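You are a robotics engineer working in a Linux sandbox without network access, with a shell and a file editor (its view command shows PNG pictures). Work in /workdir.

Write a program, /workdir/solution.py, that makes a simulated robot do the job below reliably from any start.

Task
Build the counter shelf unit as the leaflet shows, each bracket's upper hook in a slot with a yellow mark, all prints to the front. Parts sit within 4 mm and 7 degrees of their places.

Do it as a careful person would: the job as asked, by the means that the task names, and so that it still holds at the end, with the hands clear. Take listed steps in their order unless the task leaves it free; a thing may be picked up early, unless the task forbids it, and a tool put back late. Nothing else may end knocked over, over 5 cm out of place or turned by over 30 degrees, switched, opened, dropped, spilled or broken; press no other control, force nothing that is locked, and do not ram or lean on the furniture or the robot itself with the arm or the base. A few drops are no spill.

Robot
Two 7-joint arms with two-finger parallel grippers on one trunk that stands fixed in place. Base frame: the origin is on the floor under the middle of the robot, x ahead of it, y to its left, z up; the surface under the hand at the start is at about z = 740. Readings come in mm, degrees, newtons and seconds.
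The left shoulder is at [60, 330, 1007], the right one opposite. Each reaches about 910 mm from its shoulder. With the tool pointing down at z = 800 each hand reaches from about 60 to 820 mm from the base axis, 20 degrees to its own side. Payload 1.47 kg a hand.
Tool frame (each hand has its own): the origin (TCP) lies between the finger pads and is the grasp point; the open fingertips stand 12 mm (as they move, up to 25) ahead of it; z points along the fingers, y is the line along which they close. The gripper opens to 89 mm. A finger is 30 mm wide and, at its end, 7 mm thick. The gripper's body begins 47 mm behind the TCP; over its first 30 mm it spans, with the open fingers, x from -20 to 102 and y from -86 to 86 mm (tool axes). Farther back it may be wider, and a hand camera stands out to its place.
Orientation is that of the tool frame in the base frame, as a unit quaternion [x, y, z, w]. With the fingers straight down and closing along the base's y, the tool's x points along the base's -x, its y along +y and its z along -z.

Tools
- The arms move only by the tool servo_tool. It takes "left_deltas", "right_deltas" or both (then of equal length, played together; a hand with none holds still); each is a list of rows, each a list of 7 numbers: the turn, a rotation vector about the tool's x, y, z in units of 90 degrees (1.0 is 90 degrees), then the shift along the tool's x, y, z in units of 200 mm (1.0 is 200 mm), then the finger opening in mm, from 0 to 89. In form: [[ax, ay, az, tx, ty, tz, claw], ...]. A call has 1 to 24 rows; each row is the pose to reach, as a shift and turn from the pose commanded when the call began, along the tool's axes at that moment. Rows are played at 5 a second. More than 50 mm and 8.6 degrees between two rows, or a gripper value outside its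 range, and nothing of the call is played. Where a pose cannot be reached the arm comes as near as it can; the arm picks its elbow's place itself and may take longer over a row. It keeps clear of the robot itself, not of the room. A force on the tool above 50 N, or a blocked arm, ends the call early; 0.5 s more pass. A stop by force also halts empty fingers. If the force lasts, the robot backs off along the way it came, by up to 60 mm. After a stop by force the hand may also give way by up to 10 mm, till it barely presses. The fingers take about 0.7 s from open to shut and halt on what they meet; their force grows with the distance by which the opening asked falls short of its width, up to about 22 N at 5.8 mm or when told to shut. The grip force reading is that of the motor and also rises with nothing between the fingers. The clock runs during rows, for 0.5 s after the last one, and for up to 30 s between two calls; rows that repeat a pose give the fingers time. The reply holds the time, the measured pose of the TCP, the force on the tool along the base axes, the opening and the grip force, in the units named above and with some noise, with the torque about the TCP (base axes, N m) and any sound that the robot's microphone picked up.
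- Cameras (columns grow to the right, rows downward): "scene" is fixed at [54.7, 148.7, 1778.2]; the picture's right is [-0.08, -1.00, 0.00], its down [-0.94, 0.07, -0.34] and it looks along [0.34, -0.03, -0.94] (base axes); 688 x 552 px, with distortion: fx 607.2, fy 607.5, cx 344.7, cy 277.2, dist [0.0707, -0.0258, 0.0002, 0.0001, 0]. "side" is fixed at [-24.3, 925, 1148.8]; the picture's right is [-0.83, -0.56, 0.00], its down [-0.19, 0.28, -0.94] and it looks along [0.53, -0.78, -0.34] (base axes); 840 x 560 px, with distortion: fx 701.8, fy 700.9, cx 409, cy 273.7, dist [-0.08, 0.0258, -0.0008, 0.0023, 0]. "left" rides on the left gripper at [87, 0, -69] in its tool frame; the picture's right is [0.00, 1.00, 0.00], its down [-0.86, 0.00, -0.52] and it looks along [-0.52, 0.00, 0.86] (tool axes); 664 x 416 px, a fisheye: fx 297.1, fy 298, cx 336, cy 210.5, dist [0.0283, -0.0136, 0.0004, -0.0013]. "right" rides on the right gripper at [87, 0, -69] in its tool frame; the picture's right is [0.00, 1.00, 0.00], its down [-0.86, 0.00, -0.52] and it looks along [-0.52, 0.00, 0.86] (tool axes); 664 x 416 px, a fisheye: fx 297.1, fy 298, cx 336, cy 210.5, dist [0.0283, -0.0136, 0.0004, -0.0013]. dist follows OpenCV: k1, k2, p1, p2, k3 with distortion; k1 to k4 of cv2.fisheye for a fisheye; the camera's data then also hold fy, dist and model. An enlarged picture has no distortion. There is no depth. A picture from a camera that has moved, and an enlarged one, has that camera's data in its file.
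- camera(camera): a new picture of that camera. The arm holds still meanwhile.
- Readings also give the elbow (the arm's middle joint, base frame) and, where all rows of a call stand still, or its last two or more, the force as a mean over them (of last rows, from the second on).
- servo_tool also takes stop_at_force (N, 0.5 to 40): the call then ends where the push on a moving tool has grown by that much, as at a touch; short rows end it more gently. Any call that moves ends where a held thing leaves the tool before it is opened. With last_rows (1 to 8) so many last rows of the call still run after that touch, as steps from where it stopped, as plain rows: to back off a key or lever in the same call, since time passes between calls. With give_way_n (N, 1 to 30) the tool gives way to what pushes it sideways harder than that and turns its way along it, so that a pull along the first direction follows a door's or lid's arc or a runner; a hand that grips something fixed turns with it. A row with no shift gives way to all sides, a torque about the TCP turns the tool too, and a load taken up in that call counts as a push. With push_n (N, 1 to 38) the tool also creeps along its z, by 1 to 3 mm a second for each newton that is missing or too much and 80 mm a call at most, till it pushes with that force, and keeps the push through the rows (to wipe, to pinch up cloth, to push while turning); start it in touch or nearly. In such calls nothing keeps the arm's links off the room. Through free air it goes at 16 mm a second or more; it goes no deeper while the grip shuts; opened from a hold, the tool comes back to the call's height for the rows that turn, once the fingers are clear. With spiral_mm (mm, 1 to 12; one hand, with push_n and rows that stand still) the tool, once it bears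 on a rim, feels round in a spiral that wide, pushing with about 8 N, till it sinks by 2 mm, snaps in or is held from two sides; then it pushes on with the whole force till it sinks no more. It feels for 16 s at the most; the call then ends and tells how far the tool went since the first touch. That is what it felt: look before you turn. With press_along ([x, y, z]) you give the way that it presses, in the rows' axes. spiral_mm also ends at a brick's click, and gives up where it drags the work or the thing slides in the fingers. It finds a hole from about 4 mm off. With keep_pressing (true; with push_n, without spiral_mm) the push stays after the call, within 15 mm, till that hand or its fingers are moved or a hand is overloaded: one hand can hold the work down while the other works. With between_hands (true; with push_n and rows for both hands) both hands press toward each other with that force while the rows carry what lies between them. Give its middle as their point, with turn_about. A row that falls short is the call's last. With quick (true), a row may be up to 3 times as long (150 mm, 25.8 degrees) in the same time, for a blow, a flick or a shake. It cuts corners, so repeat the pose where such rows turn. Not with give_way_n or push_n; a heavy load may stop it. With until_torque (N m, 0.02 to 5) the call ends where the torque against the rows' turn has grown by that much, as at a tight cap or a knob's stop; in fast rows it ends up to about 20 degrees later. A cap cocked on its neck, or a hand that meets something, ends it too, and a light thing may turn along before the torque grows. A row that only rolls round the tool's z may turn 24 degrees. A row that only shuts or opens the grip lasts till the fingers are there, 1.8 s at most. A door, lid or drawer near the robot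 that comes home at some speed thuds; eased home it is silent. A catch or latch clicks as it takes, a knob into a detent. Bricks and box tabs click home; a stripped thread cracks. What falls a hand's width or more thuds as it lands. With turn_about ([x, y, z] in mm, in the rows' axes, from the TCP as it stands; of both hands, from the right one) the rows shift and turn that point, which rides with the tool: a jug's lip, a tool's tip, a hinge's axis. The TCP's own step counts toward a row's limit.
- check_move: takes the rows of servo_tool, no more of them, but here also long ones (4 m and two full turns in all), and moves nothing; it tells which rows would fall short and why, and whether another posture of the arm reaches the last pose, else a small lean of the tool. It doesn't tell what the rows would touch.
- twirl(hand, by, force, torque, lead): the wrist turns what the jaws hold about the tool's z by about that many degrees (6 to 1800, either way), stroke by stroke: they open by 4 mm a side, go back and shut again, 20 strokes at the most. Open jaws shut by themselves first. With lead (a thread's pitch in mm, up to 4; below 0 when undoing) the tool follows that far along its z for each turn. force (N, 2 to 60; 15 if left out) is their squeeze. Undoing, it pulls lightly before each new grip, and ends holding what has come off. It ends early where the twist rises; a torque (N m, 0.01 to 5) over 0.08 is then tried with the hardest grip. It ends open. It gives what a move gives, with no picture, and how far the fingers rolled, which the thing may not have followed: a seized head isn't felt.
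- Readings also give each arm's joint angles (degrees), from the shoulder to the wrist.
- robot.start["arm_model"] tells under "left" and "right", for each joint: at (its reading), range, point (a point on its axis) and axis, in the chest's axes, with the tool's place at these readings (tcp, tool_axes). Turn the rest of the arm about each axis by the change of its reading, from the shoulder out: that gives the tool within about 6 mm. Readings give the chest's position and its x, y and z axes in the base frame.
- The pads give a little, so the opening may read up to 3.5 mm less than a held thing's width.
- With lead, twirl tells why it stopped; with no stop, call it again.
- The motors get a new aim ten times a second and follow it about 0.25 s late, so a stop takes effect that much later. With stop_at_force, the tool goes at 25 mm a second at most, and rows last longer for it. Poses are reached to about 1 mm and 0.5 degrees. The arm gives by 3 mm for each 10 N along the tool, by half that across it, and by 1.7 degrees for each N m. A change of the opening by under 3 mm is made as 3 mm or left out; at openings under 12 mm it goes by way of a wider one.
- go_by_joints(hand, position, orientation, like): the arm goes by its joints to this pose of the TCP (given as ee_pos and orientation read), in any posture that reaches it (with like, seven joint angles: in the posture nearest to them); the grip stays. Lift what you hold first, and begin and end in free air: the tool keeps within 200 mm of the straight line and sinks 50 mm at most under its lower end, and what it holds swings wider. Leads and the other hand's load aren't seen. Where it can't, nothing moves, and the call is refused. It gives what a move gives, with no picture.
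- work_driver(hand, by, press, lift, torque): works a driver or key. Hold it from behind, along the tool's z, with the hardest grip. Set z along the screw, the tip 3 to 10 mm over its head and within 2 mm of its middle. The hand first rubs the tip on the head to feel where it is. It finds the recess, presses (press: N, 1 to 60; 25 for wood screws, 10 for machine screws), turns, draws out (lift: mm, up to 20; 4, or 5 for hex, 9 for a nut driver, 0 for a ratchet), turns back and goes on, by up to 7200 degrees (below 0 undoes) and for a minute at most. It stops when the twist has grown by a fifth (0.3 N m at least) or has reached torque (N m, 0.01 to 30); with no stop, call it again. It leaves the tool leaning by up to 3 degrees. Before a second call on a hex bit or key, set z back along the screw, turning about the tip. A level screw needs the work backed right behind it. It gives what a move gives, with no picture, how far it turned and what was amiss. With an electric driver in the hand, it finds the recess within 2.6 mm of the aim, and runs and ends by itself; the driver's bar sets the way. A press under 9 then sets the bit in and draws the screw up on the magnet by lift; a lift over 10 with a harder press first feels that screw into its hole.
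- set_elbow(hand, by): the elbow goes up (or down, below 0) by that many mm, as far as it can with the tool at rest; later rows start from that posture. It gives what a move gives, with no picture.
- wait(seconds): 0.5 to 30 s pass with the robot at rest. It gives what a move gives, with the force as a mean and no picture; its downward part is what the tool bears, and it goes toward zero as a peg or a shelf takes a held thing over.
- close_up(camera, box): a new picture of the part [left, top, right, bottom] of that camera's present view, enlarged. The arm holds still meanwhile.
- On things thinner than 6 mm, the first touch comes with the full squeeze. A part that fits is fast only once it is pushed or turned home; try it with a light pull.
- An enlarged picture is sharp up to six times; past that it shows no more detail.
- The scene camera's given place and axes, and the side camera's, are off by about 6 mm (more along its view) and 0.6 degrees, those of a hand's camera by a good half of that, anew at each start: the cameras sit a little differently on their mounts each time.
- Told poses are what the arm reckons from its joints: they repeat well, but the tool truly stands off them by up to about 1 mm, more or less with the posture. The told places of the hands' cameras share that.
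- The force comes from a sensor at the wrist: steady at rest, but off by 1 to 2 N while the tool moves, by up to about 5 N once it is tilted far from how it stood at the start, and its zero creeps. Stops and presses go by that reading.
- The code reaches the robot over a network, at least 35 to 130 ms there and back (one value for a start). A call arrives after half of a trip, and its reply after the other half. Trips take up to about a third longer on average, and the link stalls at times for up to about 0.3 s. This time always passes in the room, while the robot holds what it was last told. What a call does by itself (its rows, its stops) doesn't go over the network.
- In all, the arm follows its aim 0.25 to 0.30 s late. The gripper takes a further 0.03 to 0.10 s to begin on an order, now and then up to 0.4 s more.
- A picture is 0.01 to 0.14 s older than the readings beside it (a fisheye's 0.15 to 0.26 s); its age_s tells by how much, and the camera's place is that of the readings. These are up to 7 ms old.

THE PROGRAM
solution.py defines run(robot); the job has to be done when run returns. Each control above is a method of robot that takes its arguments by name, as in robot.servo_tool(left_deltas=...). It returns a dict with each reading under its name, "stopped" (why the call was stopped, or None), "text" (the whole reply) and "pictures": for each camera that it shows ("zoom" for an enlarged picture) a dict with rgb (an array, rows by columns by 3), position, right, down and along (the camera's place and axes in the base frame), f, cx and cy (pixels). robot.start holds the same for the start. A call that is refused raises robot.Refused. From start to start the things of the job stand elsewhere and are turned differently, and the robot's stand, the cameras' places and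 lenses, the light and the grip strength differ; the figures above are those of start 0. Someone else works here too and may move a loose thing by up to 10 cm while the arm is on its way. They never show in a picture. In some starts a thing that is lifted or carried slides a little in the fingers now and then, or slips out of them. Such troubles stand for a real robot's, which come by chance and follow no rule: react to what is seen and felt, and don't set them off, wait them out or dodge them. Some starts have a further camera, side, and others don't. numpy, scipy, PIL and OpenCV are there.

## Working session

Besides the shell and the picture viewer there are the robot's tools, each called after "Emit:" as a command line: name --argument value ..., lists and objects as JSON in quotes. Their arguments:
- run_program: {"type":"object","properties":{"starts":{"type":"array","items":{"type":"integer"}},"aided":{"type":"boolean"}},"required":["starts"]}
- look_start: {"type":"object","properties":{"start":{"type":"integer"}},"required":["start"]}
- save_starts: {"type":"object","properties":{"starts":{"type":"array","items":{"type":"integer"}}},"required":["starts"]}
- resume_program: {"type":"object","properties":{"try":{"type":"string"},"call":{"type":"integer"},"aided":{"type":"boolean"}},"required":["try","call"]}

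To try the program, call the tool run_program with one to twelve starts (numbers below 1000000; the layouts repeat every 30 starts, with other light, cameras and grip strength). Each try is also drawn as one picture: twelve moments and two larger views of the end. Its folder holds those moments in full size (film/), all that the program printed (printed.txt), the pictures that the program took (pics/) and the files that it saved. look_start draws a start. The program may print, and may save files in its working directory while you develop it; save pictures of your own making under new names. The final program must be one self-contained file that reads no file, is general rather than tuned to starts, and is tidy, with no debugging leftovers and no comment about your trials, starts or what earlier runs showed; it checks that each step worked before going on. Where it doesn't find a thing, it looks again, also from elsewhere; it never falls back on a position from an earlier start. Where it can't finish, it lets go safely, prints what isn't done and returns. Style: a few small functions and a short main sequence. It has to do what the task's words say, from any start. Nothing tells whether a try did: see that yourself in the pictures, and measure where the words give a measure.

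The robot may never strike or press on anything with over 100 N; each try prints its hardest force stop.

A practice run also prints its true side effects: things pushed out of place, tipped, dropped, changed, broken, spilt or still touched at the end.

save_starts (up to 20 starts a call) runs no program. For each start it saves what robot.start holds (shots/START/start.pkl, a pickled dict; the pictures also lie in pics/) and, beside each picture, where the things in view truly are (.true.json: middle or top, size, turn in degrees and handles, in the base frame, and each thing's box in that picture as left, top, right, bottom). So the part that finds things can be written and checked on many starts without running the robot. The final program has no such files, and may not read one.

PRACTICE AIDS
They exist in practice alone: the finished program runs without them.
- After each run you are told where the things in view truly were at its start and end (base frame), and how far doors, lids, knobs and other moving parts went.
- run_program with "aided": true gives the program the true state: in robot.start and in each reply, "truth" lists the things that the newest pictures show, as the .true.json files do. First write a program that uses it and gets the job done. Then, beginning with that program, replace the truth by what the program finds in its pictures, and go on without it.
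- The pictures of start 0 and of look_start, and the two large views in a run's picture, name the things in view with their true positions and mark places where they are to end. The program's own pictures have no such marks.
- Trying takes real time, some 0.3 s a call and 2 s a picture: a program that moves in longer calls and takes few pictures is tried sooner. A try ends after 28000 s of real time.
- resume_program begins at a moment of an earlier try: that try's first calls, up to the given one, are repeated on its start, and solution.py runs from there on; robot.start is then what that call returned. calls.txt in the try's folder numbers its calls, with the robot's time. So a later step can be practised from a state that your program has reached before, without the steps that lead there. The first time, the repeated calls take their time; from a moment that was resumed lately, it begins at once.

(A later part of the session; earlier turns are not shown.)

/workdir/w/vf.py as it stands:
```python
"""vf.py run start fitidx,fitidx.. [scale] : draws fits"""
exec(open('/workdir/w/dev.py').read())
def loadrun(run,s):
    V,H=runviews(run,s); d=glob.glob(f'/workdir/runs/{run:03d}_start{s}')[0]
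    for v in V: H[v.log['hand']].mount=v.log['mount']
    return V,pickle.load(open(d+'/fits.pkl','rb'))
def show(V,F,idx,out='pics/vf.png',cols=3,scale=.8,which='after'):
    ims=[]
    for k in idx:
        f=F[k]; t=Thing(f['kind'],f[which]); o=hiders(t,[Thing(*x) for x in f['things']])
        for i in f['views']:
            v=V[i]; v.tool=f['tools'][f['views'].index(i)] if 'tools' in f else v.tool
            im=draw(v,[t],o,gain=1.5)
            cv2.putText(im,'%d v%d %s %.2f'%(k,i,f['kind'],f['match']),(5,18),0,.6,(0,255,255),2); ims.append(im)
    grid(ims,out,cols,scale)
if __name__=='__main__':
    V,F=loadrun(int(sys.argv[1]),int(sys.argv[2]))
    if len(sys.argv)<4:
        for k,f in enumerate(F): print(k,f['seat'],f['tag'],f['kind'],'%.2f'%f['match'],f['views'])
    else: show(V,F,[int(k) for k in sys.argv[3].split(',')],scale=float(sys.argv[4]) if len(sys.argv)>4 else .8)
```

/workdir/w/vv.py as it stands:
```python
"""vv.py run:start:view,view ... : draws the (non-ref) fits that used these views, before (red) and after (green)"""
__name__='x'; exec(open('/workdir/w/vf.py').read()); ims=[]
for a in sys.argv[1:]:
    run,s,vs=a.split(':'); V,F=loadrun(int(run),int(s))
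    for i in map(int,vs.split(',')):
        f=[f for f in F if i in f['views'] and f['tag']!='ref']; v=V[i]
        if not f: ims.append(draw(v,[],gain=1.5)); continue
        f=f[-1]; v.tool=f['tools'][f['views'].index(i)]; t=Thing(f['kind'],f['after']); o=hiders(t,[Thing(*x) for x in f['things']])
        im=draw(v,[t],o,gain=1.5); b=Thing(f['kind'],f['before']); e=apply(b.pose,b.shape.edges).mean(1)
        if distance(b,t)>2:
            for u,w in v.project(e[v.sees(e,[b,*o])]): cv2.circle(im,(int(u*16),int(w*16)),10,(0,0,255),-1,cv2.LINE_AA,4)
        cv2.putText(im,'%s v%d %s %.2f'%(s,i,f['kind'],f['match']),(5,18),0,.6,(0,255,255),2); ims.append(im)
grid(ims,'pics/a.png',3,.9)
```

```bash
cd /workdir && for s in 201 203 205 210 211 213 216 219 224 227 230; do echo "#### $s"; grep "^[a-zA-Z ,]*: \|^calls\|DROP\|SKIPPED\|Error\|is built\|Not done\|  slid" runs/039_start$s/log.txt | cut -c1-110 | uniq -c | sed 's/^ *1 //; s/^ *//' ; done
```

```text
#### 201
check left hand would fall short: row 13, 14, 15 (row 13: joint 7 at its end (1 is at the shoulder); short 
check right hand would fall short: row 14 (row 14: the arm would meet the robot's body; short by 3.0 mm and
check right hand would fall short: row 13, 14 (row 13: the arm would meet the robot's body; short by 22.0 m
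check left hand would fall short: row 13, 14, 15, 16 (row 13: joint 7 at its end (1 is at the shoulder); sh
check left hand would fall short: row 14, 15 (row 14: the arm is stretched; short by 10.0 mm and 286.0 degr
check right hand would fall short: row 17 (row 17: the arm would meet the robot's body; short by 37.0 mm an
check right hand would fall short: row 22, 23 (row 22: the arm would meet the robot's body; short by 22.0 m
check right hand would fall short: row 1, 2, 3, 4, 5, 6, 7, 8, 9, 10, 11, 12, 15 (row 1: the arm would meet
check right hand would fall short: row 1, 2, 3, 4, 5, 6, 7, 8, 9, 10, 11, 12, 13, 14 (row 1: the arm would 
check right hand would fall short: row 1, 2, 3, 4, 5, 6, 7, 8, 9, 10 (row 1: the arm would meet the robot's
check right hand would fall short: row 1, 2, 3, 4, 5, 6 (row 1: the arm would meet the robot's body; short 
bottom fence: the fence is not where it was
check right hand would fall short: row 20, 21 (row 20: the arm would meet the robot's body; short by 8.0 mm
check left hand would fall short: row 15, 16, 17, 18, 19, 20, 21 (row 15: joint 7 at its end (1 is at the s
check left hand would fall short: row 14, 15, 16, 17, 18 (row 14: joint 1, 7 at its end (1 is at the should
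check left hand would fall short: row 13, 14, 15, 16 (row 13: joint 7 at its end (1 is at the shoulder); sh
check left hand would fall short: row 14, 15, 16, 17, 18, 19, 20, 21, 22, 23 (row 14: joint 7 at its end (1
check right hand would fall short: row 13, 14, 15 (row 13: the arm would meet the robot's body; short by 8.
check left hand would fall short: row 9, 10, 11, 12, 13, 14, 15 (row 9: joint 7 at its end (1 is at the sho
2    check right hand would fall short: row 16 (row 16: joint 1, 2 at its end (1 is at the shoulder); short by 3
lower shelf: the robot refused: 413.0142611270635 is not a number from -400 to 400
check right hand would fall short: row 13, 14, 15 (row 13: the arm would meet the robot's body; short by 9.
check right hand would fall short: row 13, 14, 15, 16, 17, 18 (row 13: joint 7 at its end (1 is at the shou
DROP divider ('carry', 9) [ 367.  200. 1002.]
lower right divider: the divider was made to fall
slid [-41.75  25.08  -0.77] [ 1.1 -0.9  4.1]
check left hand would fall short: row 13, 14, 15 (row 13: the arm would meet the robot's body; short by 1.0
check left hand would fall short: row 14, 15, 16, 17 (row 14: the arm would meet the robot's body; short by
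slid [-7.9   3.16  2.85] [ 0.8 -0.9  4.2]
slid [-17.88  -0.95   2.35] [ 2.2 -0.2  3.7]
check right hand would fall short: row 13, 14, 15 (row 13: the arm would meet the robot's body; short by 5.
lower right divider: the divider is not where it was
check right hand would fall short: row 13, 14, 15 (row 13: the arm would meet the robot's body; short by 21
check right hand would fall short: row 15, 16, 17, 18, 19, 20, 21 (row 15: the arm would meet the robot's b
check right hand would fall short: row 13, 14, 15, 16, 17, 18 (row 13: joint 3, 7 at its end (1 is at the s
DROP bracket ('carry', 1) [252.  47. 971.]
upper left bracket: the bracket was made to fall
check left hand would fall short: row 14 (row 14: the arm would meet the robot's body; short by 15.0 mm and
check left hand would fall short: row 13, 14, 18 (row 13: joint 2, 7 at its end (1 is at the shoulder); sho
check left hand would fall short: row 14, 15, 16, 17 (row 14: joint 2, 7 at its end (1 is at the shoulder);
DROP bracket ('carry', 8) [331. 160. 958.]
upper right bracket: the bracket was made to fall
check right hand would fall short: row 17, 18, 19 (row 17: the arm would meet the robot's body; short by 5.
check right hand would fall short: row 17 (row 17: joint 7 at its end (1 is at the shoulder); short by 20.0
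check right hand would fall short: row 14, 15, 16, 17 (row 14: joint 7 at its end (1 is at the shoulder); s
2    check right hand would fall short: row 17, 18 (row 17: the arm would meet the robot's body; short by 21.0 m
check left hand would fall short: row 13, 14 (row 13: joint 7 at its end (1 is at the shoulder); short by 4
DROP fence ('lift', 9) [ 285. -199.  830.]
upper fence: the fence was made to fall
check right hand would fall short: row 12 (row 12: the arm would meet the robot's body; short by 61.0 mm an
check right hand would fall short: row 13 (row 13: the arm would meet the robot's body; short by 20.0 mm an
check right hand would fall short: row 14, 15, 16, 17 (row 14: the arm would meet the robot's body; short b
DROP divider ('carry', 3) [ 282.   88. 1040.]
upper right divider: the divider was made to fall
check right hand would fall short: row 14, 15, 16, 17 (row 14: the arm would meet the robot's body; short b
check left hand would fall short: row 15, 16, 17 (row 15: joint 2, 7 at its end (1 is at the shoulder); sho
check right hand would fall short: row 14 (row 14: the arm would meet the robot's body; short by 7.0 mm and
The shelf unit is built.
check right hand would fall short: row 13, 14, 15 (row 13: joint 7 at its end (1 is at the shoulder); short
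calls 2584 sim 3931.9 real 4899 cpu 703
#### 203
check left hand would fall short: row 13, 14, 15 (row 13: joint 7 at its end (1 is at the shoulder); short 
check right hand would fall short: row 14 (row 14: the arm would meet the robot's body; short by 2.0 mm and
check right hand would fall short: row 4 (row 4: the arm would meet the robot's body; short by 22.0 mm and 
DROP panel ('lift', 10) [ 532. -231.  890.]
lower panel: the panel was made to fall
DROP panel ('carry', 1) [ 535. -101.  955.]
upper panel: the panel was made to fall
check right hand would fall short: row 13, 14, 15, 16, 17 (row 13: joint 7 at its end (1 is at the shoulder
check right hand would fall short: row 14, 15 (row 14: the arm would meet the robot's body; short by 8.0 mm
check right hand would fall short: row 14, 15, 16, 17 (row 14: joint 7 at its end (1 is at the shoulder); s
check right hand would fall short: row 14, 15 (row 14: the arm would meet the robot's body; short by 6.0 mm
DROP bracket ('lift', 12) [361.  77. 844.]
lower right bracket: the bracket was made to fall
check right hand would fall short: row 14, 15 (row 14: joint 7 at its end (1 is at the shoulder); short by 
check right hand would fall short: row 14, 15 (row 14: the arm would meet the robot's body; short by 7.0 mm
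check right hand would fall short: row 14, 15, 16, 17 (row 14: joint 7 at its end (1 is at the shoulder); s
check left hand would fall short: row 13, 14, 16, 17, 18 (row 13: the arm would meet the robot's body; shor
check left hand would fall short: row 13 (row 13: joint 7 at its end (1 is at the shoulder); short by 15.0 
check right hand would fall short: row 14, 15, 16, 17 (row 14: the arm would meet the robot's body; short b
lower shelf: the upright is not where it was
check right hand would fall short: row 14, 15, 16, 17 (row 14: joint 7 at its end (1 is at the shoulder); s
check right hand would fall short: row 14, 15, 16 (row 14: joint 7 at its end (1 is at the shoulder); short
lower shelf: the upright is not where it was
check right hand would fall short: row 14, 15, 16, 17 (row 14: joint 7 at its end (1 is at the shoulder); s
check right hand would fall short: row 14, 15, 16 (row 14: joint 7 at its end (1 is at the shoulder); short
lower shelf: the upright is not where it was
check right hand would fall short: row 14, 15, 16, 17 (row 14: joint 7 at its end (1 is at the shoulder); s
check right hand would fall short: row 14, 15, 16 (row 14: joint 7 at its end (1 is at the shoulder); short
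lower shelf: the upright is not where it was
check right hand would fall short: row 14, 15, 16, 17 (row 14: joint 7 at its end (1 is at the shoulder); s
check right hand would fall short: row 14, 15, 16 (row 14: joint 7 at its end (1 is at the shoulder); short
lower shelf: the upright is not where it was
check right hand would fall short: row 14, 15, 16, 17 (row 14: joint 7 at its end (1 is at the shoulder); s
check right hand would fall short: row 14, 15, 16 (row 14: joint 7 at its end (1 is at the shoulder); short
lower shelf: the upright is not where it was
lower shelf: the shelf slipped from the fingers
check right hand would fall short: row 14, 15, 16, 17 (row 14: joint 7 at its end (1 is at the shoulder); s
check left hand would fall short: row 14, 15 (row 14: joint 7 at its end (1 is at the shoulder); short by 2
check left hand would fall short: row 15, 16, 17 (row 15: joint 7 at its end (1 is at the shoulder); short 
DROP divider ('carry', 3) [383. -17. 992.]
lower left divider: the divider was made to fall
check left hand would fall short: row 13, 14, 15 (row 13: the arm would meet the robot's body; short by 19.
lower left divider: the divider is not where it was
check left hand would fall short: row 14, 15, 16, 17 (row 14: the arm would meet the robot's body; short by
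lower left divider: the divider is not where it was
check left hand would fall short: row 14, 15, 16, 17 (row 14: the arm would meet the robot's body; short by
lower left divider: the divider is not where it was
check left hand would fall short: row 14, 15, 16, 17 (row 14: the arm would meet the robot's body; short by
lower left divider: the divider is not where it was
check left hand would fall short: row 14, 15, 16, 17 (row 14: the arm would meet the robot's body; short by
2 lower left divider: the divider is not where it was
check left hand would fall short: row 14, 15, 16, 17 (row 14: the arm would meet the robot's body; short by
lower left divider: the divider is not where it was
check left hand would fall short: row 14, 15, 16, 17 (row 14: the arm would meet the robot's body; short by
lower left divider: the divider is not where it was
check left hand would fall short: row 14, 15, 16, 17 (row 14: the arm would meet the robot's body; short by
lower left divider: the divider is not where it was
check left hand would fall short: row 14, 15, 16, 17 (row 14: the arm would meet the robot's body; short by
lower left divider: the divider is not where it was
check left hand would fall short: row 14, 15, 16, 17 (row 14: the arm would meet the robot's body; short by
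lower left divider: the divider is not where it was
SKIPPED:  lower left divider
check left hand would fall short: row 14, 15, 16, 17 (row 14: the arm would meet the robot's body; short by
lower right divider: the divider is not where it was
check left hand would fall short: row 13, 14, 15, 16, 17, 18 (row 13: joint 7 at its end (1 is at the shoul
check left hand would fall short: row 13, 14, 15, 16, 17 (row 13: joint 7 at its end (1 is at the shoulder)
check left hand would fall short: row 13, 14 (row 13: joint 7 at its end (1 is at the shoulder); short by 3
DROP divider ('lift', 12) [399. 101. 842.]
upper left divider: the divider was made to fall
check left hand would fall short: row 14, 15 (row 14: joint 7 at its end (1 is at the shoulder); short by 1
DROP divider ('carry', 4) [ 402.  163. 1081.]
upper right divider: the divider was made to fall
The shelf unit is built.
calls 3709 sim 4838.0 real 5509 cpu 838
#### 205
check left hand would fall short: row 13, 14, 15 (row 13: joint 7 at its end (1 is at the shoulder); short 
check right hand would fall short: row 14 (row 14: the arm would meet the robot's body; short by 3.0 mm and
check right hand would fall short: row 13, 14 (row 13: the arm would meet the robot's body; short by 25.0 m
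upper panel: the panel slipped from the fingers
check left hand would fall short: row 13, 14, 15 (row 13: joint 2, 7 at its end (1 is at the shoulder); sho
check left hand would fall short: row 14, 15, 16, 17, 18, 19 (row 14: joint 7 at its end (1 is at the shoul
DROP bracket ('carry', 5) [366. 160. 938.]
lower right bracket: the bracket was made to fall
check left hand would fall short: row 15, 16, 17 (row 15: joint 7 at its end (1 is at the shoulder); short 
lower right bracket: the bracket slipped from the fingers
check left hand would fall short: row 13, 14, 15, 16, 17, 18, 19 (row 13: joint 2, 7 at its end (1 is at th
check left hand would fall short: row 14, 15, 16, 17, 18 (row 14: joint 2, 7 at its end (1 is at the should
DROP shelf ('lift', 12) [499. 404. 820.]
lower shelf: the shelf was made to fall
check left hand would fall short: row 14, 15, 16, 17, 18, 19, 20 (row 14: joint 3, 7 at its end (1 is at th
check right hand would fall short: row 13, 14 (row 13: the arm would meet the robot's body; short by 1.0 mm
check right hand would fall short: row 13, 14, 15, 16, 17, 18, 19, 20, 21 (row 13: joint 2, 7 at its end (1
DROP fence ('carry', 6) [ 417. -120. 1107.]
lower fence: the fence was made to fall
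check right hand would fall short: row 13, 14, 15 (row 13: the arm would meet the robot's body; short by 1.
check right hand would fall short: row 13, 14, 15, 16, 17, 18, 19, 20, 21 (row 13: joint 2, 7 at its end (1
check right hand would fall short: row 14, 15, 16, 17 (row 14: joint 7 at its end (1 is at the shoulder); s
check right hand would fall short: row 14 (row 14: the arm would meet the robot's body; short by 19.0 mm an
check left hand would fall short: row 14, 15, 16, 17, 18, 19 (row 14: joint 7 at its end (1 is at the shoul
check left hand would fall short: row 17, 18, 19, 20, 21, 22, 23 (row 17: joint 7 at its end (1 is at the s
4 upper left bracket: no bracket is within reach
check left hand would fall short: row 14, 15, 16, 17, 18 (row 14: joint 2, 7 at its end (1 is at the should
8 upper left bracket: the bracket is not to be seen in the fingers
Not done, as the upper left bracket could not be set. Still to be set: 1 x shelf, 1 x fence, 2 x divider, 2 x 
calls 2928 sim 4469.1 real 5778 cpu 1256
#### 210
check left hand would fall short: row 13, 14, 15 (row 13: joint 7 at its end (1 is at the shoulder); short 
check right hand would fall short: row 14 (row 14: the arm would meet the robot's body; short by 4.0 mm and
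DROP upright ('carry', 1) [ 595. -113. 1006.]
left upright: the upright was made to fall
check left hand would fall short: row 18, 19, 20 (row 18: joint 3 at its end (1 is at the shoulder); short 
4 right upright: the upright is not to be seen in the fingers
check right hand would fall short: row 14 (row 14: the arm would meet the robot's body; short by 1.0 mm and
check right hand would fall short: row 13, 14, 15 (row 13: joint 7 at its end (1 is at the shoulder); short
DROP panel ('lift', 8) [ 469. -160.  890.]
lower panel: the panel was made to fall
2    check right hand would fall short: row 14 (row 14: the arm is stretched; short by 16.0 mm and 108.0 degrees
check right hand would fall short: row 14 (row 14: the arm is stretched; short by 28.0 mm and 211.0 degrees
DROP panel ('carry', 7) [ 521.  114. 1041.]
< truncated lines 183-336 >
...der
check right hand would fall short: row 16 (row 16: the arm is stretched; short by 24.0 mm and 210.0 degrees
check right hand would fall short: row 13, 14, 15 (row 13: the arm would meet the robot's body; short by 7.
check right hand would fall short: row 13, 14, 15 (row 13: joint 7 at its end (1 is at the shoulder); short
check right hand would fall short: row 13, 14, 15 (row 13: the arm would meet the robot's body; short by 9.
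check right hand would fall short: row 13, 14, 15 (row 13: joint 7 at its end (1 is at the shoulder); short
2    check left hand would fall short: row 17 (row 17: the arm would meet the robot's body; short by 25.0 mm and
2    check left hand would fall short: row 13, 14, 15 (row 13: joint 7 at its end (1 is at the shoulder); short 
check right hand would fall short: row 15, 16, 17 (row 15: the arm would meet the robot's body; short by 14
check right hand would fall short: row 14, 15 (row 14: joint 7 at its end (1 is at the shoulder); short by 
DROP divider ('carry', 4) [361. 144. 985.]
lower left divider: the divider was made to fall
slid [-33.97  19.74  -2.26] [ 1.6 -0.2  3.5]
check left hand would fall short: row 14, 15, 16, 17 (row 14: the arm would meet the robot's body; short by
check left hand would fall short: row 14, 15, 16, 17, 18, 19 (row 14: joint 7 at its end (1 is at the shoul
slid [ 0.82 -9.08 -1.68] [0.1 1.4 3.6]
check left hand would fall short: row 13, 14, 15, 16, 17, 18, 19, 20 (row 13: the arm would meet the robot'
slid [0.78 7.7  2.23] [ 1.8 -2.   3.4]
check right hand would fall short: row 13, 14, 15 (row 13: the arm would meet the robot's body; short by 7.
lower left divider: the divider is not where it was
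check right hand would fall short: row 13, 14, 15 (row 13: the arm would meet the robot's body; short by 22
check right hand would fall short: row 13, 14, 15, 16, 17, 18, 19 (row 13: the arm would meet the robot's b
check right hand would fall short: row 13 (row 13: joint 7 at its end (1 is at the shoulder); short by 7.0 
check left hand would fall short: row 16 (row 16: the arm would meet the robot's body; short by 8.0 mm and 
check left hand would fall short: row 13, 14, 15 (row 13: joint 2, 7 at its end (1 is at the shoulder); sho
upper shelf: the shelf slipped from the fingers
check left hand would fall short: row 13, 14 (row 13: joint 7 at its end (1 is at the shoulder); short by 4
DROP shelf ('carry', 1) [321. 347. 933.]
upper shelf: the shelf was made to fall
check left hand would fall short: row 14 (row 14: the arm would meet the robot's body; short by 5.0 mm and 
check left hand would fall short: row 13, 14 (row 13: joint 7 at its end (1 is at the shoulder); short by 4
check right hand would fall short: row 14, 15, 16, 17, 18, 19, 20 (row 14: the arm would meet the robot's b
check right hand would fall short: row 1, 2, 3, 4, 5, 6, 7, 8, 9, 10, 11, 12 (row 1: the arm would meet the
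DROP divider ('lift', 11) [289.  16. 842.]
upper right divider: the divider was made to fall
2    check right hand would fall short: row 14, 15, 16, 17 (row 14: the arm would meet the robot's body; short b
check right hand would fall short: row 16, 17 (row 16: joint 7 at its end (1 is at the shoulder); short by 
check left hand would fall short: row 13, 14, 15, 16, 17, 18 (row 13: joint 7 at its end (1 is at the shoul
The shelf unit is built.
calls 2506 sim 3631.0 real 4548 cpu 644
#### 224
check left hand would fall short: row 13, 14, 15 (row 13: joint 7 at its end (1 is at the shoulder); short 
check right hand would fall short: row 14 (row 14: the arm would meet the robot's body; short by 3.0 mm and
check right hand would fall short: row 13, 14, 15 (row 13: the arm would meet the robot's body; short by 20
check right hand would fall short: row 14, 15, 20, 21 (row 14: joint 2, 7 at its end (1 is at the shoulder)
check right hand would fall short: row 13, 14, 15 (row 13: joint 2, 7 at its end (1 is at the shoulder); sh
check left hand would fall short: row 14, 15 (row 14: joint 2, 7 at its end (1 is at the shoulder); short b
check left hand would fall short: row 13, 14, 15, 16, 17, 18 (row 13: joint 7 at its end (1 is at the shoul
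check right hand would fall short: row 13, 14, 15 (row 13: the arm would meet the robot's body; short by 8.
check right hand would fall short: row 13, 14, 15 (row 13: joint 7 at its end (1 is at the shoulder); short
check right hand would fall short: row 13, 14, 15 (row 13: the arm would meet the robot's body; short by 6.
check right hand would fall short: row 13, 14, 15 (row 13: joint 7 at its end (1 is at the shoulder); short
check left hand would fall short: row 9, 10, 11, 12, 13, 14, 15 (row 9: joint 2, 7 at its end (1 is at the 
check left hand would fall short: row 11, 12, 13, 14, 15, 16, 17, 18 (row 11: joint 7 at its end (1 is at t
check left hand would fall short: row 13, 14, 15 (row 13: joint 7 at its end (1 is at the shoulder); short 
check right hand would fall short: row 13, 14, 15 (row 13: joint 7 at its end (1 is at the shoulder); short
DROP divider ('carry', 10) [528.  31. 950.]
lower right divider: the divider was made to fall
check right hand would fall short: row 13, 14, 15 (row 13: the arm would meet the robot's body; short by 20
check left hand would fall short: row 13, 14, 15, 16, 17 (row 13: joint 3, 7 at its end (1 is at the should
lower right divider: the fingers did not get round the divider
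lower right divider: the divider is not where it was
check left hand would fall short: row 13, 14, 15, 16 (row 13: joint 2, 7 at its end (1 is at the shoulder);
lower right divider: the fingers did not get round the divider
lower right divider: the divider is not between the fingers
check left hand would fall short: row 13, 14, 15, 16 (row 13: joint 2, 7 at its end (1 is at the shoulder);
lower right divider: the divider is not between the fingers
check left hand would fall short: row 13, 14, 15, 16 (row 13: joint 7 at its end (1 is at the shoulder); sh
lower right divider: the divider is not between the fingers
check left hand would fall short: row 13, 14, 15, 16 (row 13: joint 2, 7 at its end (1 is at the shoulder);
2 lower right divider: the divider is not to be seen in the fingers
lower right divider: the divider has slid too far in the fingers
lower right divider: the divider slipped from the fingers
check left hand would fall short: row 14 (row 14: joint 7 at its end (1 is at the shoulder); short by 2.0 m
lower right divider: the divider is not where it was
SKIPPED:  lower right divider
check left hand would fall short: row 10, 11, 12, 13, 14 (row 10: joint 2, 7 at its end (1 is at the should
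check left hand would fall short: row 14, 15, 16, 17, 18 (row 14: joint 7 at its end (1 is at the shoulder)
check right hand would fall short: row 13, 14, 15 (row 13: the arm would meet the robot's body; short by 4.
check right hand would fall short: row 13, 14, 15 (row 13: joint 7 at its end (1 is at the shoulder); short
check left hand would fall short: row 13, 14 (row 13: joint 7 at its end (1 is at the shoulder); short by 4
DROP fence ('carry', 5) [ 431. -120. 1034.]
upper fence: the fence was made to fall
upper fence: the fence has slid too far in the fingers
check left hand would fall short: row 14 (row 14: joint 7 at its end (1 is at the shoulder); short by 11.0 
upper fence: the fence slipped from the fingers
check right hand would fall short: row 13, 14, 15, 16 (row 13: the arm would meet the robot's body; short b
check right hand would fall short: row 9, 10, 11, 12, 13, 14, 15, 16 (row 9: the arm would meet the robot's
check left hand would fall short: row 13, 14, 15 (row 13: the arm would meet the robot's body; short by 5.0
upper fence: the fence slipped from the fingers
check left hand would fall short: row 13, 14 (row 13: joint 2, 7 at its end (1 is at the shoulder); short b
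slid [  0.58 178.71 -12.07] [ 0.1 -1.6  3.7]
check left hand would fall short: row 19 (row 19: the arm would meet the robot's body; short by 31.0 mm and
check left hand would fall short: row 16, 17 (row 16: the arm would meet the robot's body; short by 5.0 mm 
check left hand would fall short: row 13, 14, 15, 16, 17, 18, 19, 20, 21 (row 13: joint 7 at its end (1 is 
check left hand would fall short: row 14 (row 14: joint 7 at its end (1 is at the shoulder); short by 1.0 m
upper fence: no free path
check left hand would fall short: row 13, 14, 15 (row 13: joint 2, 7 at its end (1 is at the shoulder); sho
check right hand would fall short: row 13, 14, 15 (row 13: joint 7 at its end (1 is at the shoulder); short
check right hand would fall short: row 16 (row 16: joint 7 at its end (1 is at the shoulder); short by 13.0
check left hand would fall short: row 14 (row 14: joint 7 at its end (1 is at the shoulder); short by 4.0 m
The shelf unit is built.
calls 3011 sim 4459.3 real 5486 cpu 902
#### 227
check left hand would fall short: row 13, 14, 15 (row 13: joint 7 at its end (1 is at the shoulder); short 
check right hand would fall short: row 14 (row 14: the arm would meet the robot's body; short by 5.0 mm and
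check right hand would fall short: row 13, 14, 15 (row 13: the arm would meet the robot's body; short by 21
check left hand would fall short: row 14 (row 14: joint 7 at its end (1 is at the shoulder); short by 2.0 m
check right hand would fall short: row 13, 14, 15 (row 13: joint 7 at its end (1 is at the shoulder); short
check right hand would fall short: row 13, 14, 15, 16, 17, 18 (row 13: joint 7 at its end (1 is at the shou
check right hand would fall short: row 13, 14, 15, 16, 17, 18, 19, 20, 21, 22, 23 (row 13: the arm would me
check right hand would fall short: row 14, 15, 16, 17, 18, 19, 20 (row 14: joint 7 at its end (1 is at the 
DROP panel ('carry', 3) [ 457. -155. 1114.]
lower panel: the panel was made to fall
upper panel: the panel is not where it was
check right hand would fall short: row 13, 14, 15, 16, 17, 18 (row 13: the arm would meet the robot's body;
check right hand would fall short: row 14, 15, 16, 17 (row 14: joint 7 at its end (1 is at the shoulder); s
upper panel: no free path
check right hand would fall short: row 16, 17, 18, 19, 20, 21, 22, 23 (row 16: joint 7 at its end (1 is at 
check right hand would fall short: row 13, 14, 15 (row 13: the arm would meet the robot's body; short by 7.
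DROP bracket ('carry', 10) [435. 220. 874.]
lower left bracket: the bracket was made to fall
check right hand would fall short: row 13, 14, 15 (row 13: joint 7 at its end (1 is at the shoulder); short
check right hand would fall short: row 13, 14, 15 (row 13: the arm would meet the robot's body; short by 8.
2    check right hand would fall short: row 14, 15, 16, 17, 18, 19, 20 (row 14: joint 7 at its end (1 is at the 
check right hand would fall short: row 13, 14, 15 (row 13: the arm would meet the robot's body; short by 23
check right hand would fall short: row 13, 14, 15 (row 13: the arm would meet the robot's body; short by 9.
check right hand would fall short: row 13, 14, 15 (row 13: joint 7 at its end (1 is at the shoulder); short
lower shelf: the shelf is not where it was
check left hand would fall short: row 13, 14 (row 13: joint 7 at its end (1 is at the shoulder); short by 1
check left hand would fall short: row 13, 14, 15 (row 13: joint 7 at its end (1 is at the shoulder); short 
2    check right hand would fall short: row 15, 16, 17, 18, 19, 20 (row 15: the arm would meet the robot's body;
check right hand would fall short: row 13, 14, 15, 16, 17, 18 (row 13: joint 7 at its end (1 is at the shou
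check right hand would fall short: row 13, 14, 15 (row 13: the arm would meet the robot's body; short by 9.
check left hand would fall short: row 14, 15 (row 14: the arm would meet the robot's body; short by 1.0 mm 
check left hand would fall short: row 1, 2, 3, 4, 5, 6 (row 1: the arm would meet the robot's body; short b
check right hand would fall short: row 13, 14, 15, 16, 17, 18, 19, 20, 21 (row 13: the arm would meet the r
check right hand would fall short: row 14, 15, 16, 17, 18, 19, 20 (row 14: joint 2, 7 at its end (1 is at t
check left hand would fall short: row 16, 17 (row 16: joint 7 at its end (1 is at the shoulder); short by 6
check right hand would fall short: row 14, 15 (row 14: joint 7 at its end (1 is at the shoulder); short by 
check right hand would fall short: row 14 (row 14: the arm is stretched; short by 25.0 mm and 216.0 degrees
check right hand would fall short: row 13, 14, 15 (row 13: the arm would meet the robot's body; short by 6.
check left hand would fall short: row 14 (row 14: the arm is stretched; short by 10.0 mm and 302.0 degrees;
check left hand would fall short: row 16 (row 16: joint 7 at its end (1 is at the shoulder); short by 3.0 m
DROP header ('carry', 2) [ 662.  450. 1024.]
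header: the header was made to fall
check left hand would fall short: row 16, 17, 18, 19 (row 16: joint 7 at its end (1 is at the shoulder); sh
The shelf unit is built.
calls 2292 sim 3268.4 real 4808 cpu 869
#### 230
check left hand would fall short: row 13, 14, 15 (row 13: joint 7 at its end (1 is at the shoulder); short 
check right hand would fall short: row 14 (row 14: the arm would meet the robot's body; short by 5.0 mm and
check right hand would fall short: row 13, 14, 15 (row 13: the arm would meet the robot's body; short by 20
check right hand would fall short: row 14, 15, 16, 17, 18 (row 14: joint 7 at its end (1 is at the shoulder
check right hand would fall short: row 13, 14, 15, 16, 17, 18, 19, 20, 21, 22, 23 (row 13: the arm would me
check right hand would fall short: row 14, 15, 16, 17, 18, 19, 20 (row 14: joint 7 at its end (1 is at the 
DROP fence ('lift', 10) [ 324. -146.  835.]
bottom fence: the fence was made to fall
check right hand would fall short: row 13, 14 (row 13: the arm would meet the robot's body; short by 1.0 mm
check right hand would fall short: row 13, 14, 15, 16, 17, 18, 19, 20, 21 (row 13: joint 2, 7 at its end (1
bottom fence: the fence is not between the fingers
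check right hand would fall short: row 14, 15, 16, 17, 18, 19, 20 (row 14: the arm would meet the robot's b
check right hand would fall short: row 13, 14, 15, 16, 17, 18 (row 13: joint 7 at its end (1 is at the shou
bottom fence: the fence is not where it was
2    check right hand would fall short: row 15, 16, 17, 18, 19, 20 (row 15: the arm would meet the robot's body;
check right hand would fall short: row 13, 14, 15, 16, 17, 18 (row 13: joint 7 at its end (1 is at the shou
check left hand would fall short: row 15, 16 (row 15: joint 7 at its end (1 is at the shoulder); short by 1
DROP panel ('carry', 9) [ 528.  112. 1098.]
lower panel: the panel was made to fall
check left hand would fall short: row 17 (row 17: joint 1, 7 at its end (1 is at the shoulder); short by 3.
2 upper panel: the panel is not where it was
10 upper panel: the place of the upper panel is out of reach
Not done, as the upper panel could not be set. Still to be set: 2 x shelf, 1 x panel, 2 x fence, 4 x divider, 
calls 1207 sim 1907.0 real 3427 cpu 706
```

```bash
cd /workdir && cat > w/ov.sh <<'E'
#!/bin/bash
# ov.sh RUN START... : overview of troubles
r=$1; shift
for s in "$@"; do echo "#### $s"; grep -v "   check" runs/${r}_start$s/log.txt | grep "^[a-zA-Z][a-zA-Z ,]*: \|^calls\|DROP\|SKIPPED\|Error\|is built\|Not done\|  slid" | grep -v "was made to fall" | cut -c1-100 | uniq -c | sed 's/^ *1 //; s/^ *//' ; done
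E
chmod +x w/ov.sh; cat w/lg.sh; w/ov.sh 039 210 211 213 216 219
```

```text
#!/bin/bash
f=$(printf "/workdir/runs/%03d_start$2/log.txt" $1)
if [ -n "$4" ]; then sed -n "/== $3/,/== $4/p" $f; else sed -n "/== $3/,\$p" $f; fi | grep -v '^    [^ ]\|^     *[~^]\|Traceback' | sed 's/  */ /g; s/\[ /[/g; s/ \]/]/g; s/stopped in row//; s/the force on the tool changed by as much as was.*/F/; s/File "solution.py", line//' | cut -c1-200
#### 210
DROP upright ('carry', 1) [ 595. -113. 1006.]
4 right upright: the upright is not to be seen in the fingers
DROP panel ('lift', 8) [ 469. -160.  890.]
DROP panel ('carry', 7) [ 521.  114. 1041.]
lower left bracket: the bracket is not where it was
lower right bracket: the lower right bracket does not go in
DROP fence ('carry', 10) [484.  13. 947.]
4 lower fence: the fence is not between the fingers
slid [ 0.92 29.26 -5.17] [ 0.3 -1.8  4.6]
lower fence: the fence slipped from the fingers
upper right divider: the divider is not between the fingers
The shelf unit is built.
calls 3174 sim 4812.8 real 6030 cpu 1106
#### 211
DROP upright ('carry', 9) [ 651.  142. 1024.]
DROP panel ('carry', 10) [ 441.  -76. 1093.]
lower shelf: the arm cannot get there
DROP fence ('carry', 6) [ 396.  -79. 1105.]
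DROP bracket ('carry', 8) [398. 224. 994.]
slid [  0.05  49.   -12.05] [-0.6 -2.5  3.3]
upper right bracket: the bracket is not where it was
10 upper right bracket: no bracket is within reach
Not done, as the upper right bracket could not be set. Still to be set: 1 x shelf, 1 x fence, 2 x di
calls 2435 sim 3695.3 real 4869 cpu 829
#### 213
DROP upright ('carry', 3) [ 677.  106. 1024.]
DROP fence ('lift', 9) [ 372. -150.  833.]
slid [-24.85 -41.44 -10.48] [1.6 3.9 4.2]
bottom fence: the fence is not where it was
DROP shelf ('lift', 12) [356. 385. 824.]
The shelf unit is built.
calls 2005 sim 2917.0 real 3853 cpu 514
#### 216
DROP panel ('carry', 6) [ 570.   19. 1096.]
2 upper panel: the panel slipped from the fingers
slid [-24.02 -86.55  -5.16] [0.5 1.2 3. ]
slid [  5.65 -18.29  -4.48] [-0.2  1.2  3.8]
9 upper panel: no free path
Not done, as the upper panel could not be set. Still to be set: 2 x shelf, 1 x panel, 2 x fence, 4 x
calls 780 sim 1603.5 real 3548 cpu 889
#### 219
DROP fence ('carry', 9) [437.  55. 906.]
slid [-21.08 -21.48  -4.19] [0.8 0.7 3.8]
slid [-3.33 -8.62 -4.19] [0.1 1.9 5.7]
bottom fence: the fence slipped from the fingers
DROP divider ('carry', 4) [361. 144. 985.]
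slid [-33.97  19.74  -2.26] [ 1.6 -0.2  3.5]
slid [ 0.82 -9.08 -1.68] [0.1 1.4 3.6]
slid [0.78 7.7  2.23] [ 1.8 -2.   3.4]
lower left divider: the divider is not where it was
upper shelf: the shelf slipped from the fingers
DROP shelf ('carry', 1) [321. 347. 933.]
DROP divider ('lift', 11) [289.  16. 842.]
The shelf unit is built.
calls 2506 sim 3631.0 real 4548 cpu 644
```

View /workdir/runs/039_start224/film.png

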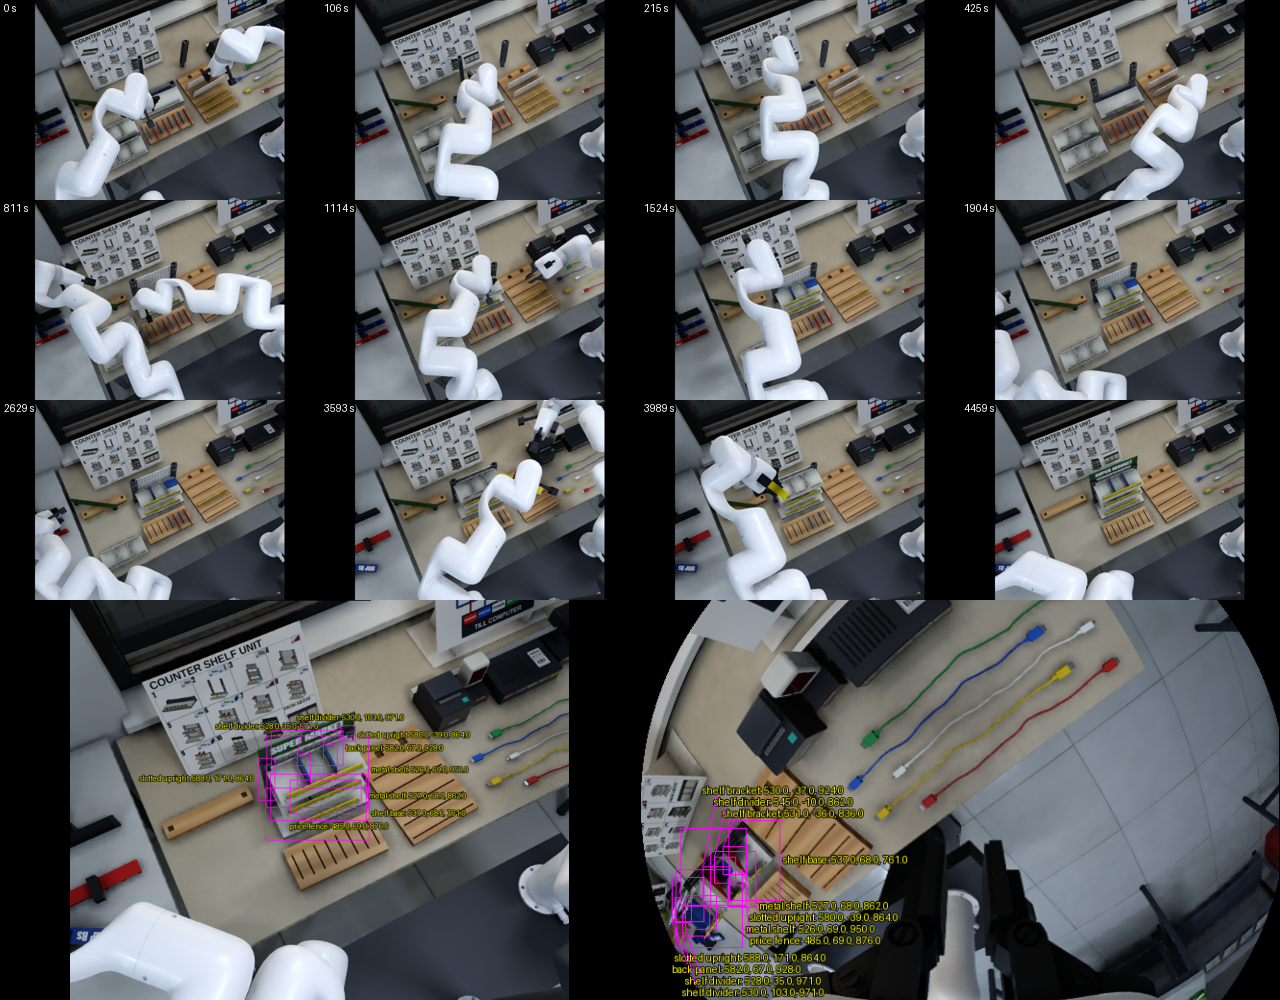

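```bash
cd /workdir && sed -i "s/| grep -v '^    \[^ \]/| grep -v '   check\\\\|^    [^ ]/" w/lg.sh && cat w/lg.sh && w/lg.sh 39 224 "lower right divider" "upper left bracket" | grep -v "^\[(\|felt\|stop:\|fit ref\|slide.*None" | head -70
```

```text
#!/bin/bash
f=$(printf "/workdir/runs/%03d_start$2/log.txt" $1)
if [ -n "$4" ]; then sed -n "/== $3/,/== $4/p" $f; else sed -n "/== $3/,\$p" $f; fi | grep -v '   check\|^    [^ ]\|^     *[~^]\|Traceback' | sed 's/  */ /g; s/\[ /[/g; s/ \]/]/g; s/stopped in row//; s/the force on the tool changed by as much as was.*/F/; s/File "solution.py", line//' | cut -c1-200
== lower right divider call 995 t 1352.5 cpu 160
 plan right 30.2 [-0. -0. 46.49 0. 180. 0.] 16 0.0
 fit divider 0.72 [-0.66 -1.43 -0.52 0.28 -0.02 0.25] v [140, 141]
 fit divider 0.77 [-0.03 0.02 -0. -0.04 -0. 0.03] v [142]
 gripped 2.7 [1.4 0.4 0.6] [-0.54 0. -0.17 -0. -0.01 0.]
 DROP divider ('carry', 10) [528. 31. 950.]
lower right divider: the divider was made to fall
 stray divider 0.15 0.28 [558. 132. 989.] [559. 131. 984.]
 stray divider 0.14 0.25 [560. 129. 980.] [553. 130. 976.]
 stray divider 0.13 0.25 [553. 128. 986.] [556. 132. 968.]
 stray divider 0.13 0.30 [557. 122. 991.] [556. 128. 985.]
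 stray divider 0.13 0.36 [562. 137. 981.] [562. 142. 949.]
 stray divider 0.13 0.34 [558. 126. 991.] [555. 135. 994.]
 stray divider 0.12 0.24 [559. 137. 986.] [561. 132. 987.]
 stray divider 0.12 0.29 [560. 129. 988.] [555. 141. 969.]
 fit seated divider 0.31 [0.14 2.83 -4.49 -3.87 -0.27 0.66] v [146, 145, 150, 151, 144]
 stray divider 0.12 0.30 [558. 130. 987.] [548. 116. 949.]
 stray divider 0.12 0.36 [557. 141. 986.] [562. 142. 957.]
 stray divider 0.11 0.43 [563. 108. 951.] [566. 104. 965.]
 stray divider 0.11 0.40 [564. 124. 958.] [562. 118. 973.]
 stray divider 0.11 0.26 [557. 132. 981.] [563. 130. 974.]
 stray divider 0.11 0.29 [559. 160. 1000.] [557. 158. 990.]
 stray divider 0.11 0.24 [563. 163. 1002.] [569. 166. 997.]
 stray divider 0.11 0.14 [441. 390. 767.] [439. 400. 764.]
 fit seated divider 0.31 [0.72 2.18 -5.29 -2.99 0.59 -0.34] v [155, 156, 146, 145, 150]
 unwind right [-73.0, -4.6, 28.7, 86.8, 2.6, 91.9, -4.4] [15. -7. -52. 87. -6. 92. 2.]
 stray divider 0.14 0.28 [834. -59. 961.] [827. -57. 963.]
 stray divider 0.12 0.61 [655. 621. 764.] [657. 640. 758.]
 stray divider 0.12 0.60 [656. 615. 767.] [657. 610. 758.]
 stray divider 0.12 0.51 [657. 606. 771.] [654. 610. 762.]
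 stray divider 0.12 0.47 [656. 607. 773.] [651. 623. 769.]
 stray divider 0.12 0.46 [656. 609. 771.] [657. 612. 771.]
 stray divider 0.12 0.62 [655. 607. 763.] [657. 596. 758.]
 stray divider 0.12 0.51 [657. 597. 774.] [651. 586. 769.]
 fit seated divider 0.42 [-0.02 0.21 -5.4 -0.27 -0.29 0.13] v [155, 170, 156, 146, 145]
 inspect divider [(0.42, 0.0)]
 fit divider 0.43 [0.02 -0. 0.01 0. -0.02 -0.01] v [173, 174, 175]
 plan left 5.0 [16.38 -0. 50.16 -0. -140. -0.] 16 0.0
 fit divider 0.60 [3.46 0.17 -1.13 -0.13 0.87 0.01] v [176, 177]
 fit divider 0.64 [-0.02 -0.2 -0.02 -0.28 -0.02 0.1] v [178]
lower right divider: the fingers did not get round the divider
 plan left 6.8 [2.74 0. 50.57 173.87 0. -46.59] 16 0.0
 fit divider 0.42 [-0.28 0.42 0.35 1.31 -0.53 0.2] v [179, 180]
lower right divider: the divider is not where it was
 unwind left [98.2, 5.3, -143.5, 87.2, 3.6, 91.6, -5.4] [15. -7. -52. 87. -6. 92. 2.]
 gone divider 0.6666310794954433 6.325506650991933
 stray divider 0.15 0.30 [556. 139. 991.] [555. 151. 980.]
 stray divider 0.14 0.25 [558. 156. 998.] [553. 163. 964.]
 stray divider 0.13 0.34 [554. 146. 992.] [555. 137. 966.]
 stray divider 0.13 0.31 [561. 158. 997.] [565. 159. 992.]
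 stray divider 0.13 0.34 [556. 152. 995.] [560. 147. 986.]
 stray divider 0.13 0.30 [555. 141. 991.] [554. 151. 959.]
 stray divider 0.13 0.27 [561. 160. 997.] [567. 165. 988.]
 stray divider 0.13 0.36 [559. 151. 996.] [564. 157. 984.]
 fit seated divider 0.25 [0.91 -1.08 -3.01 1.43 0.35 -0.35] v [184, 183, 189, 182, 181]
 stray divider 0.16 0.35 [802. 324. 886.] [810. 325. 891.]
 stray divider 0.15 0.62 [654. 601. 775.] [656. 605. 758.]
 stray divider 0.15 0.48 [655. 596. 780.] [652. 596. 766.]
 stray divider 0.15 0.64 [654. 603. 768.] [656. 597. 758.]
 stray divider 0.15 0.51 [656. 605. 773.] [653. 609. 763.]
 stray divider 0.14 0.47 [653. 605. 779.] [651. 597. 767.]
 stray divider 0.14 0.42 [655. 601. 773.] [653. 596. 763.]
 stray divider 0.14 0.64 [653. 600. 777.] [656. 590. 758.]
 fit seated divider 0.32 [-1.13 -0.62 -0.97 0.8 -0.86 -0.07] v [193, 184, 183, 194, 189]
 inspect divider [(0.54, 0.0)]
 fit divider 0.54 [0. -0. -0. -0. 0. 0.] v [201, 202, 203]
 plan left 1.1 [-6.6 -0. 49.5 0. 165. 0.] 16 0.0
 fit divider 0.54 [0.09 -0.47 -0.58 -0.35 -0.66 0.3] v [204, 205]
 fit divider 0.57 [0.01 -0.1 -0. 0.04 -0. -0.1] v [206]
lower right divider: the fingers did not get round the divider
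```

```bash
cd /workdir && w/lg.sh 39 203 "lower shelf" "lower fence" | grep -v "^\[(\|felt\|stop:\|slide.*None\|stray" | head -24; w/lg.sh 39 203 "lower left divider" "lower right divider" | grep -v "^\[(\|felt\|stop:\|slide.*None" | sed -n 5,34p
```

```text
== lower shelf call 1039 t 1538.9 cpu 354
 plan right 32.5 [0. -3.88 34.37 -119.27 119.27 15.7] 89 0.0
 inspect shelf [(0.68, 0.0), (0.44, 0.0)]
 fit shelf 0.68 [0.01 0.01 0.07 0. -0.04 0.01] v [158, 159]
 plan right 32.5 [0. -3.88 34.37 -119.27 119.27 15.7] 89 0.0
 fit shelf 0.64 [-0.26 -0.28 -1.22 -0.07 0.07 0.15] v [160, 161]
 fit shelf 0.66 [0.19 -0.15 -0.08 0.07 -0.03 -0.24] v [162]
 gripped 79.9 [0.1 -1.2 2.1] [0.45 -0. 0.3 0. -0.19 -0.]
 fit upright 0.26 [-0.05 0.09 0.05 -0.01 -0.01 -0.04] v [163, 164]
lower shelf: the upright is not where it was
 fit upright 0.55 [0.18 -0.26 -0.23 0.17 -0.08 -0.1] v [172, 173]
 fit upright 0.17 [-0.05 -0.61 -0.19 0.08 -0.01 -0.02] v [174, 175]
lower shelf: the upright is not where it was
 fit upright 0.50 [0.27 0.15 -0.19 0.01 0.06 -0.1] v [183, 184]
 fit upright 0.12 [-0.28 -0.37 -0.09 0.05 -0.04 0.03] v [185, 186]
lower shelf: the upright is not where it was
 fit upright 0.50 [-0.15 0.06 0.19 -0.01 -0.07 -0.06] v [194, 195]
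 fit upright 0.17 [0.16 -0.07 0.07 0.01 0.02 0.09] v [196, 197]
lower shelf: the upright is not where it was
 short left [5. -2. -2. -0. 0. -0.] [43.6, 23.6, -4.3, 61.3, -14.6, 75.9, 41.6]
 fit upright 0.03 [0.16 0.09 0. -0.01 0.02 0.01] v [205, 206]
lower shelf: the upright is not where it was
 fit upright 0.49 [0.37 0.01 -0.24 0.03 0.09 -0.06] v [214, 215]
 fit upright 0.01 [0.07 -0.04 -0. 0.01 0.01 0.02] v [216, 217]
 gripped 3.0 [0.7 1.9 0.1] [-0.95 0. 0.27 0. 0.01 0.]
 DROP divider ('carry', 3) [383. -17. 992.]
lower left divider: the divider was made to fall
 stray divider 0.55 0.61 [372. -19. 782.] [377. -21. 773.]
 stray divider 0.50 0.59 [373. -20. 787.] [377. -21. 772.]
 stray divider 0.48 0.61 [375. -21. 779.] [377. -21. 772.]
 stray divider 0.45 0.46 [380. -21. 780.] [372. -20. 781.]
 stray divider 0.41 0.61 [376. -20. 791.] [378. -21. 773.]
 stray divider 0.41 0.43 [378. -21. 798.] [382. -21. 792.]
 stray divider 0.40 0.41 [376. -20. 791.] [380. -23. 784.]
 stray divider 0.40 0.34 [378. -22. 775.] [384. -23. 774.]
 fit seated divider 0.23 [-0.25 -2.14 -1.98 2.74 -0.18 0.2] v [260, 265, 261, 266, 259]
 plan left 30.4 [0. 0. 46.49 180. 0. 0.] 16 0.0
 fit divider 0.29 [0.29 0.72 -0.04 -0.22 0.02 -0.39] v [268, 269]
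lower left divider: the divider is not where it was
 gone divider 0.40527510806215794 3.2111932707408504
 stray divider 0.52 0.57 [372. -20. 784.] [377. -21. 775.]
 stray divider 0.47 0.56 [372. -20. 789.] [377. -21. 773.]
 stray divider 0.44 0.55 [375. -20. 785.] [377. -21. 775.]
 stray divider 0.43 0.38 [379. -21. 782.] [378. -20. 787.]
 stray divider 0.41 0.45 [379. -21. 797.] [383. -22. 792.]
 stray divider 0.39 0.39 [375. -20. 792.] [381. -20. 789.]
 stray divider 0.39 0.56 [377. -20. 794.] [377. -21. 774.]
 stray divider 0.38 0.43 [387. -21. 777.] [398. -16. 767.]
 fit seated divider 0.27 [-0.12 2.03 -3.01 -2.84 -0.4 -0.21] v [277, 272, 278, 273, 276]
 plan left 30.4 [0. 0. 46.49 180. 0. 0.] 16 0.0
 fit divider 0.39 [0.27 1.2 -0.06 -0.3 0.06 -3.35] v [280, 281]
lower left divider: the divider is not where it was
 gone divider 0.39552292958108237 1.5121049750435118
 stray divider 0.54 0.59 [373. -19. 784.] [378. -21. 772.]
```

```bash
cd /workdir && OMP_NUM_THREADS=1 python3 w/vv.py 39:203:163,164,186,268,269,260
```

```text
(no output)
```

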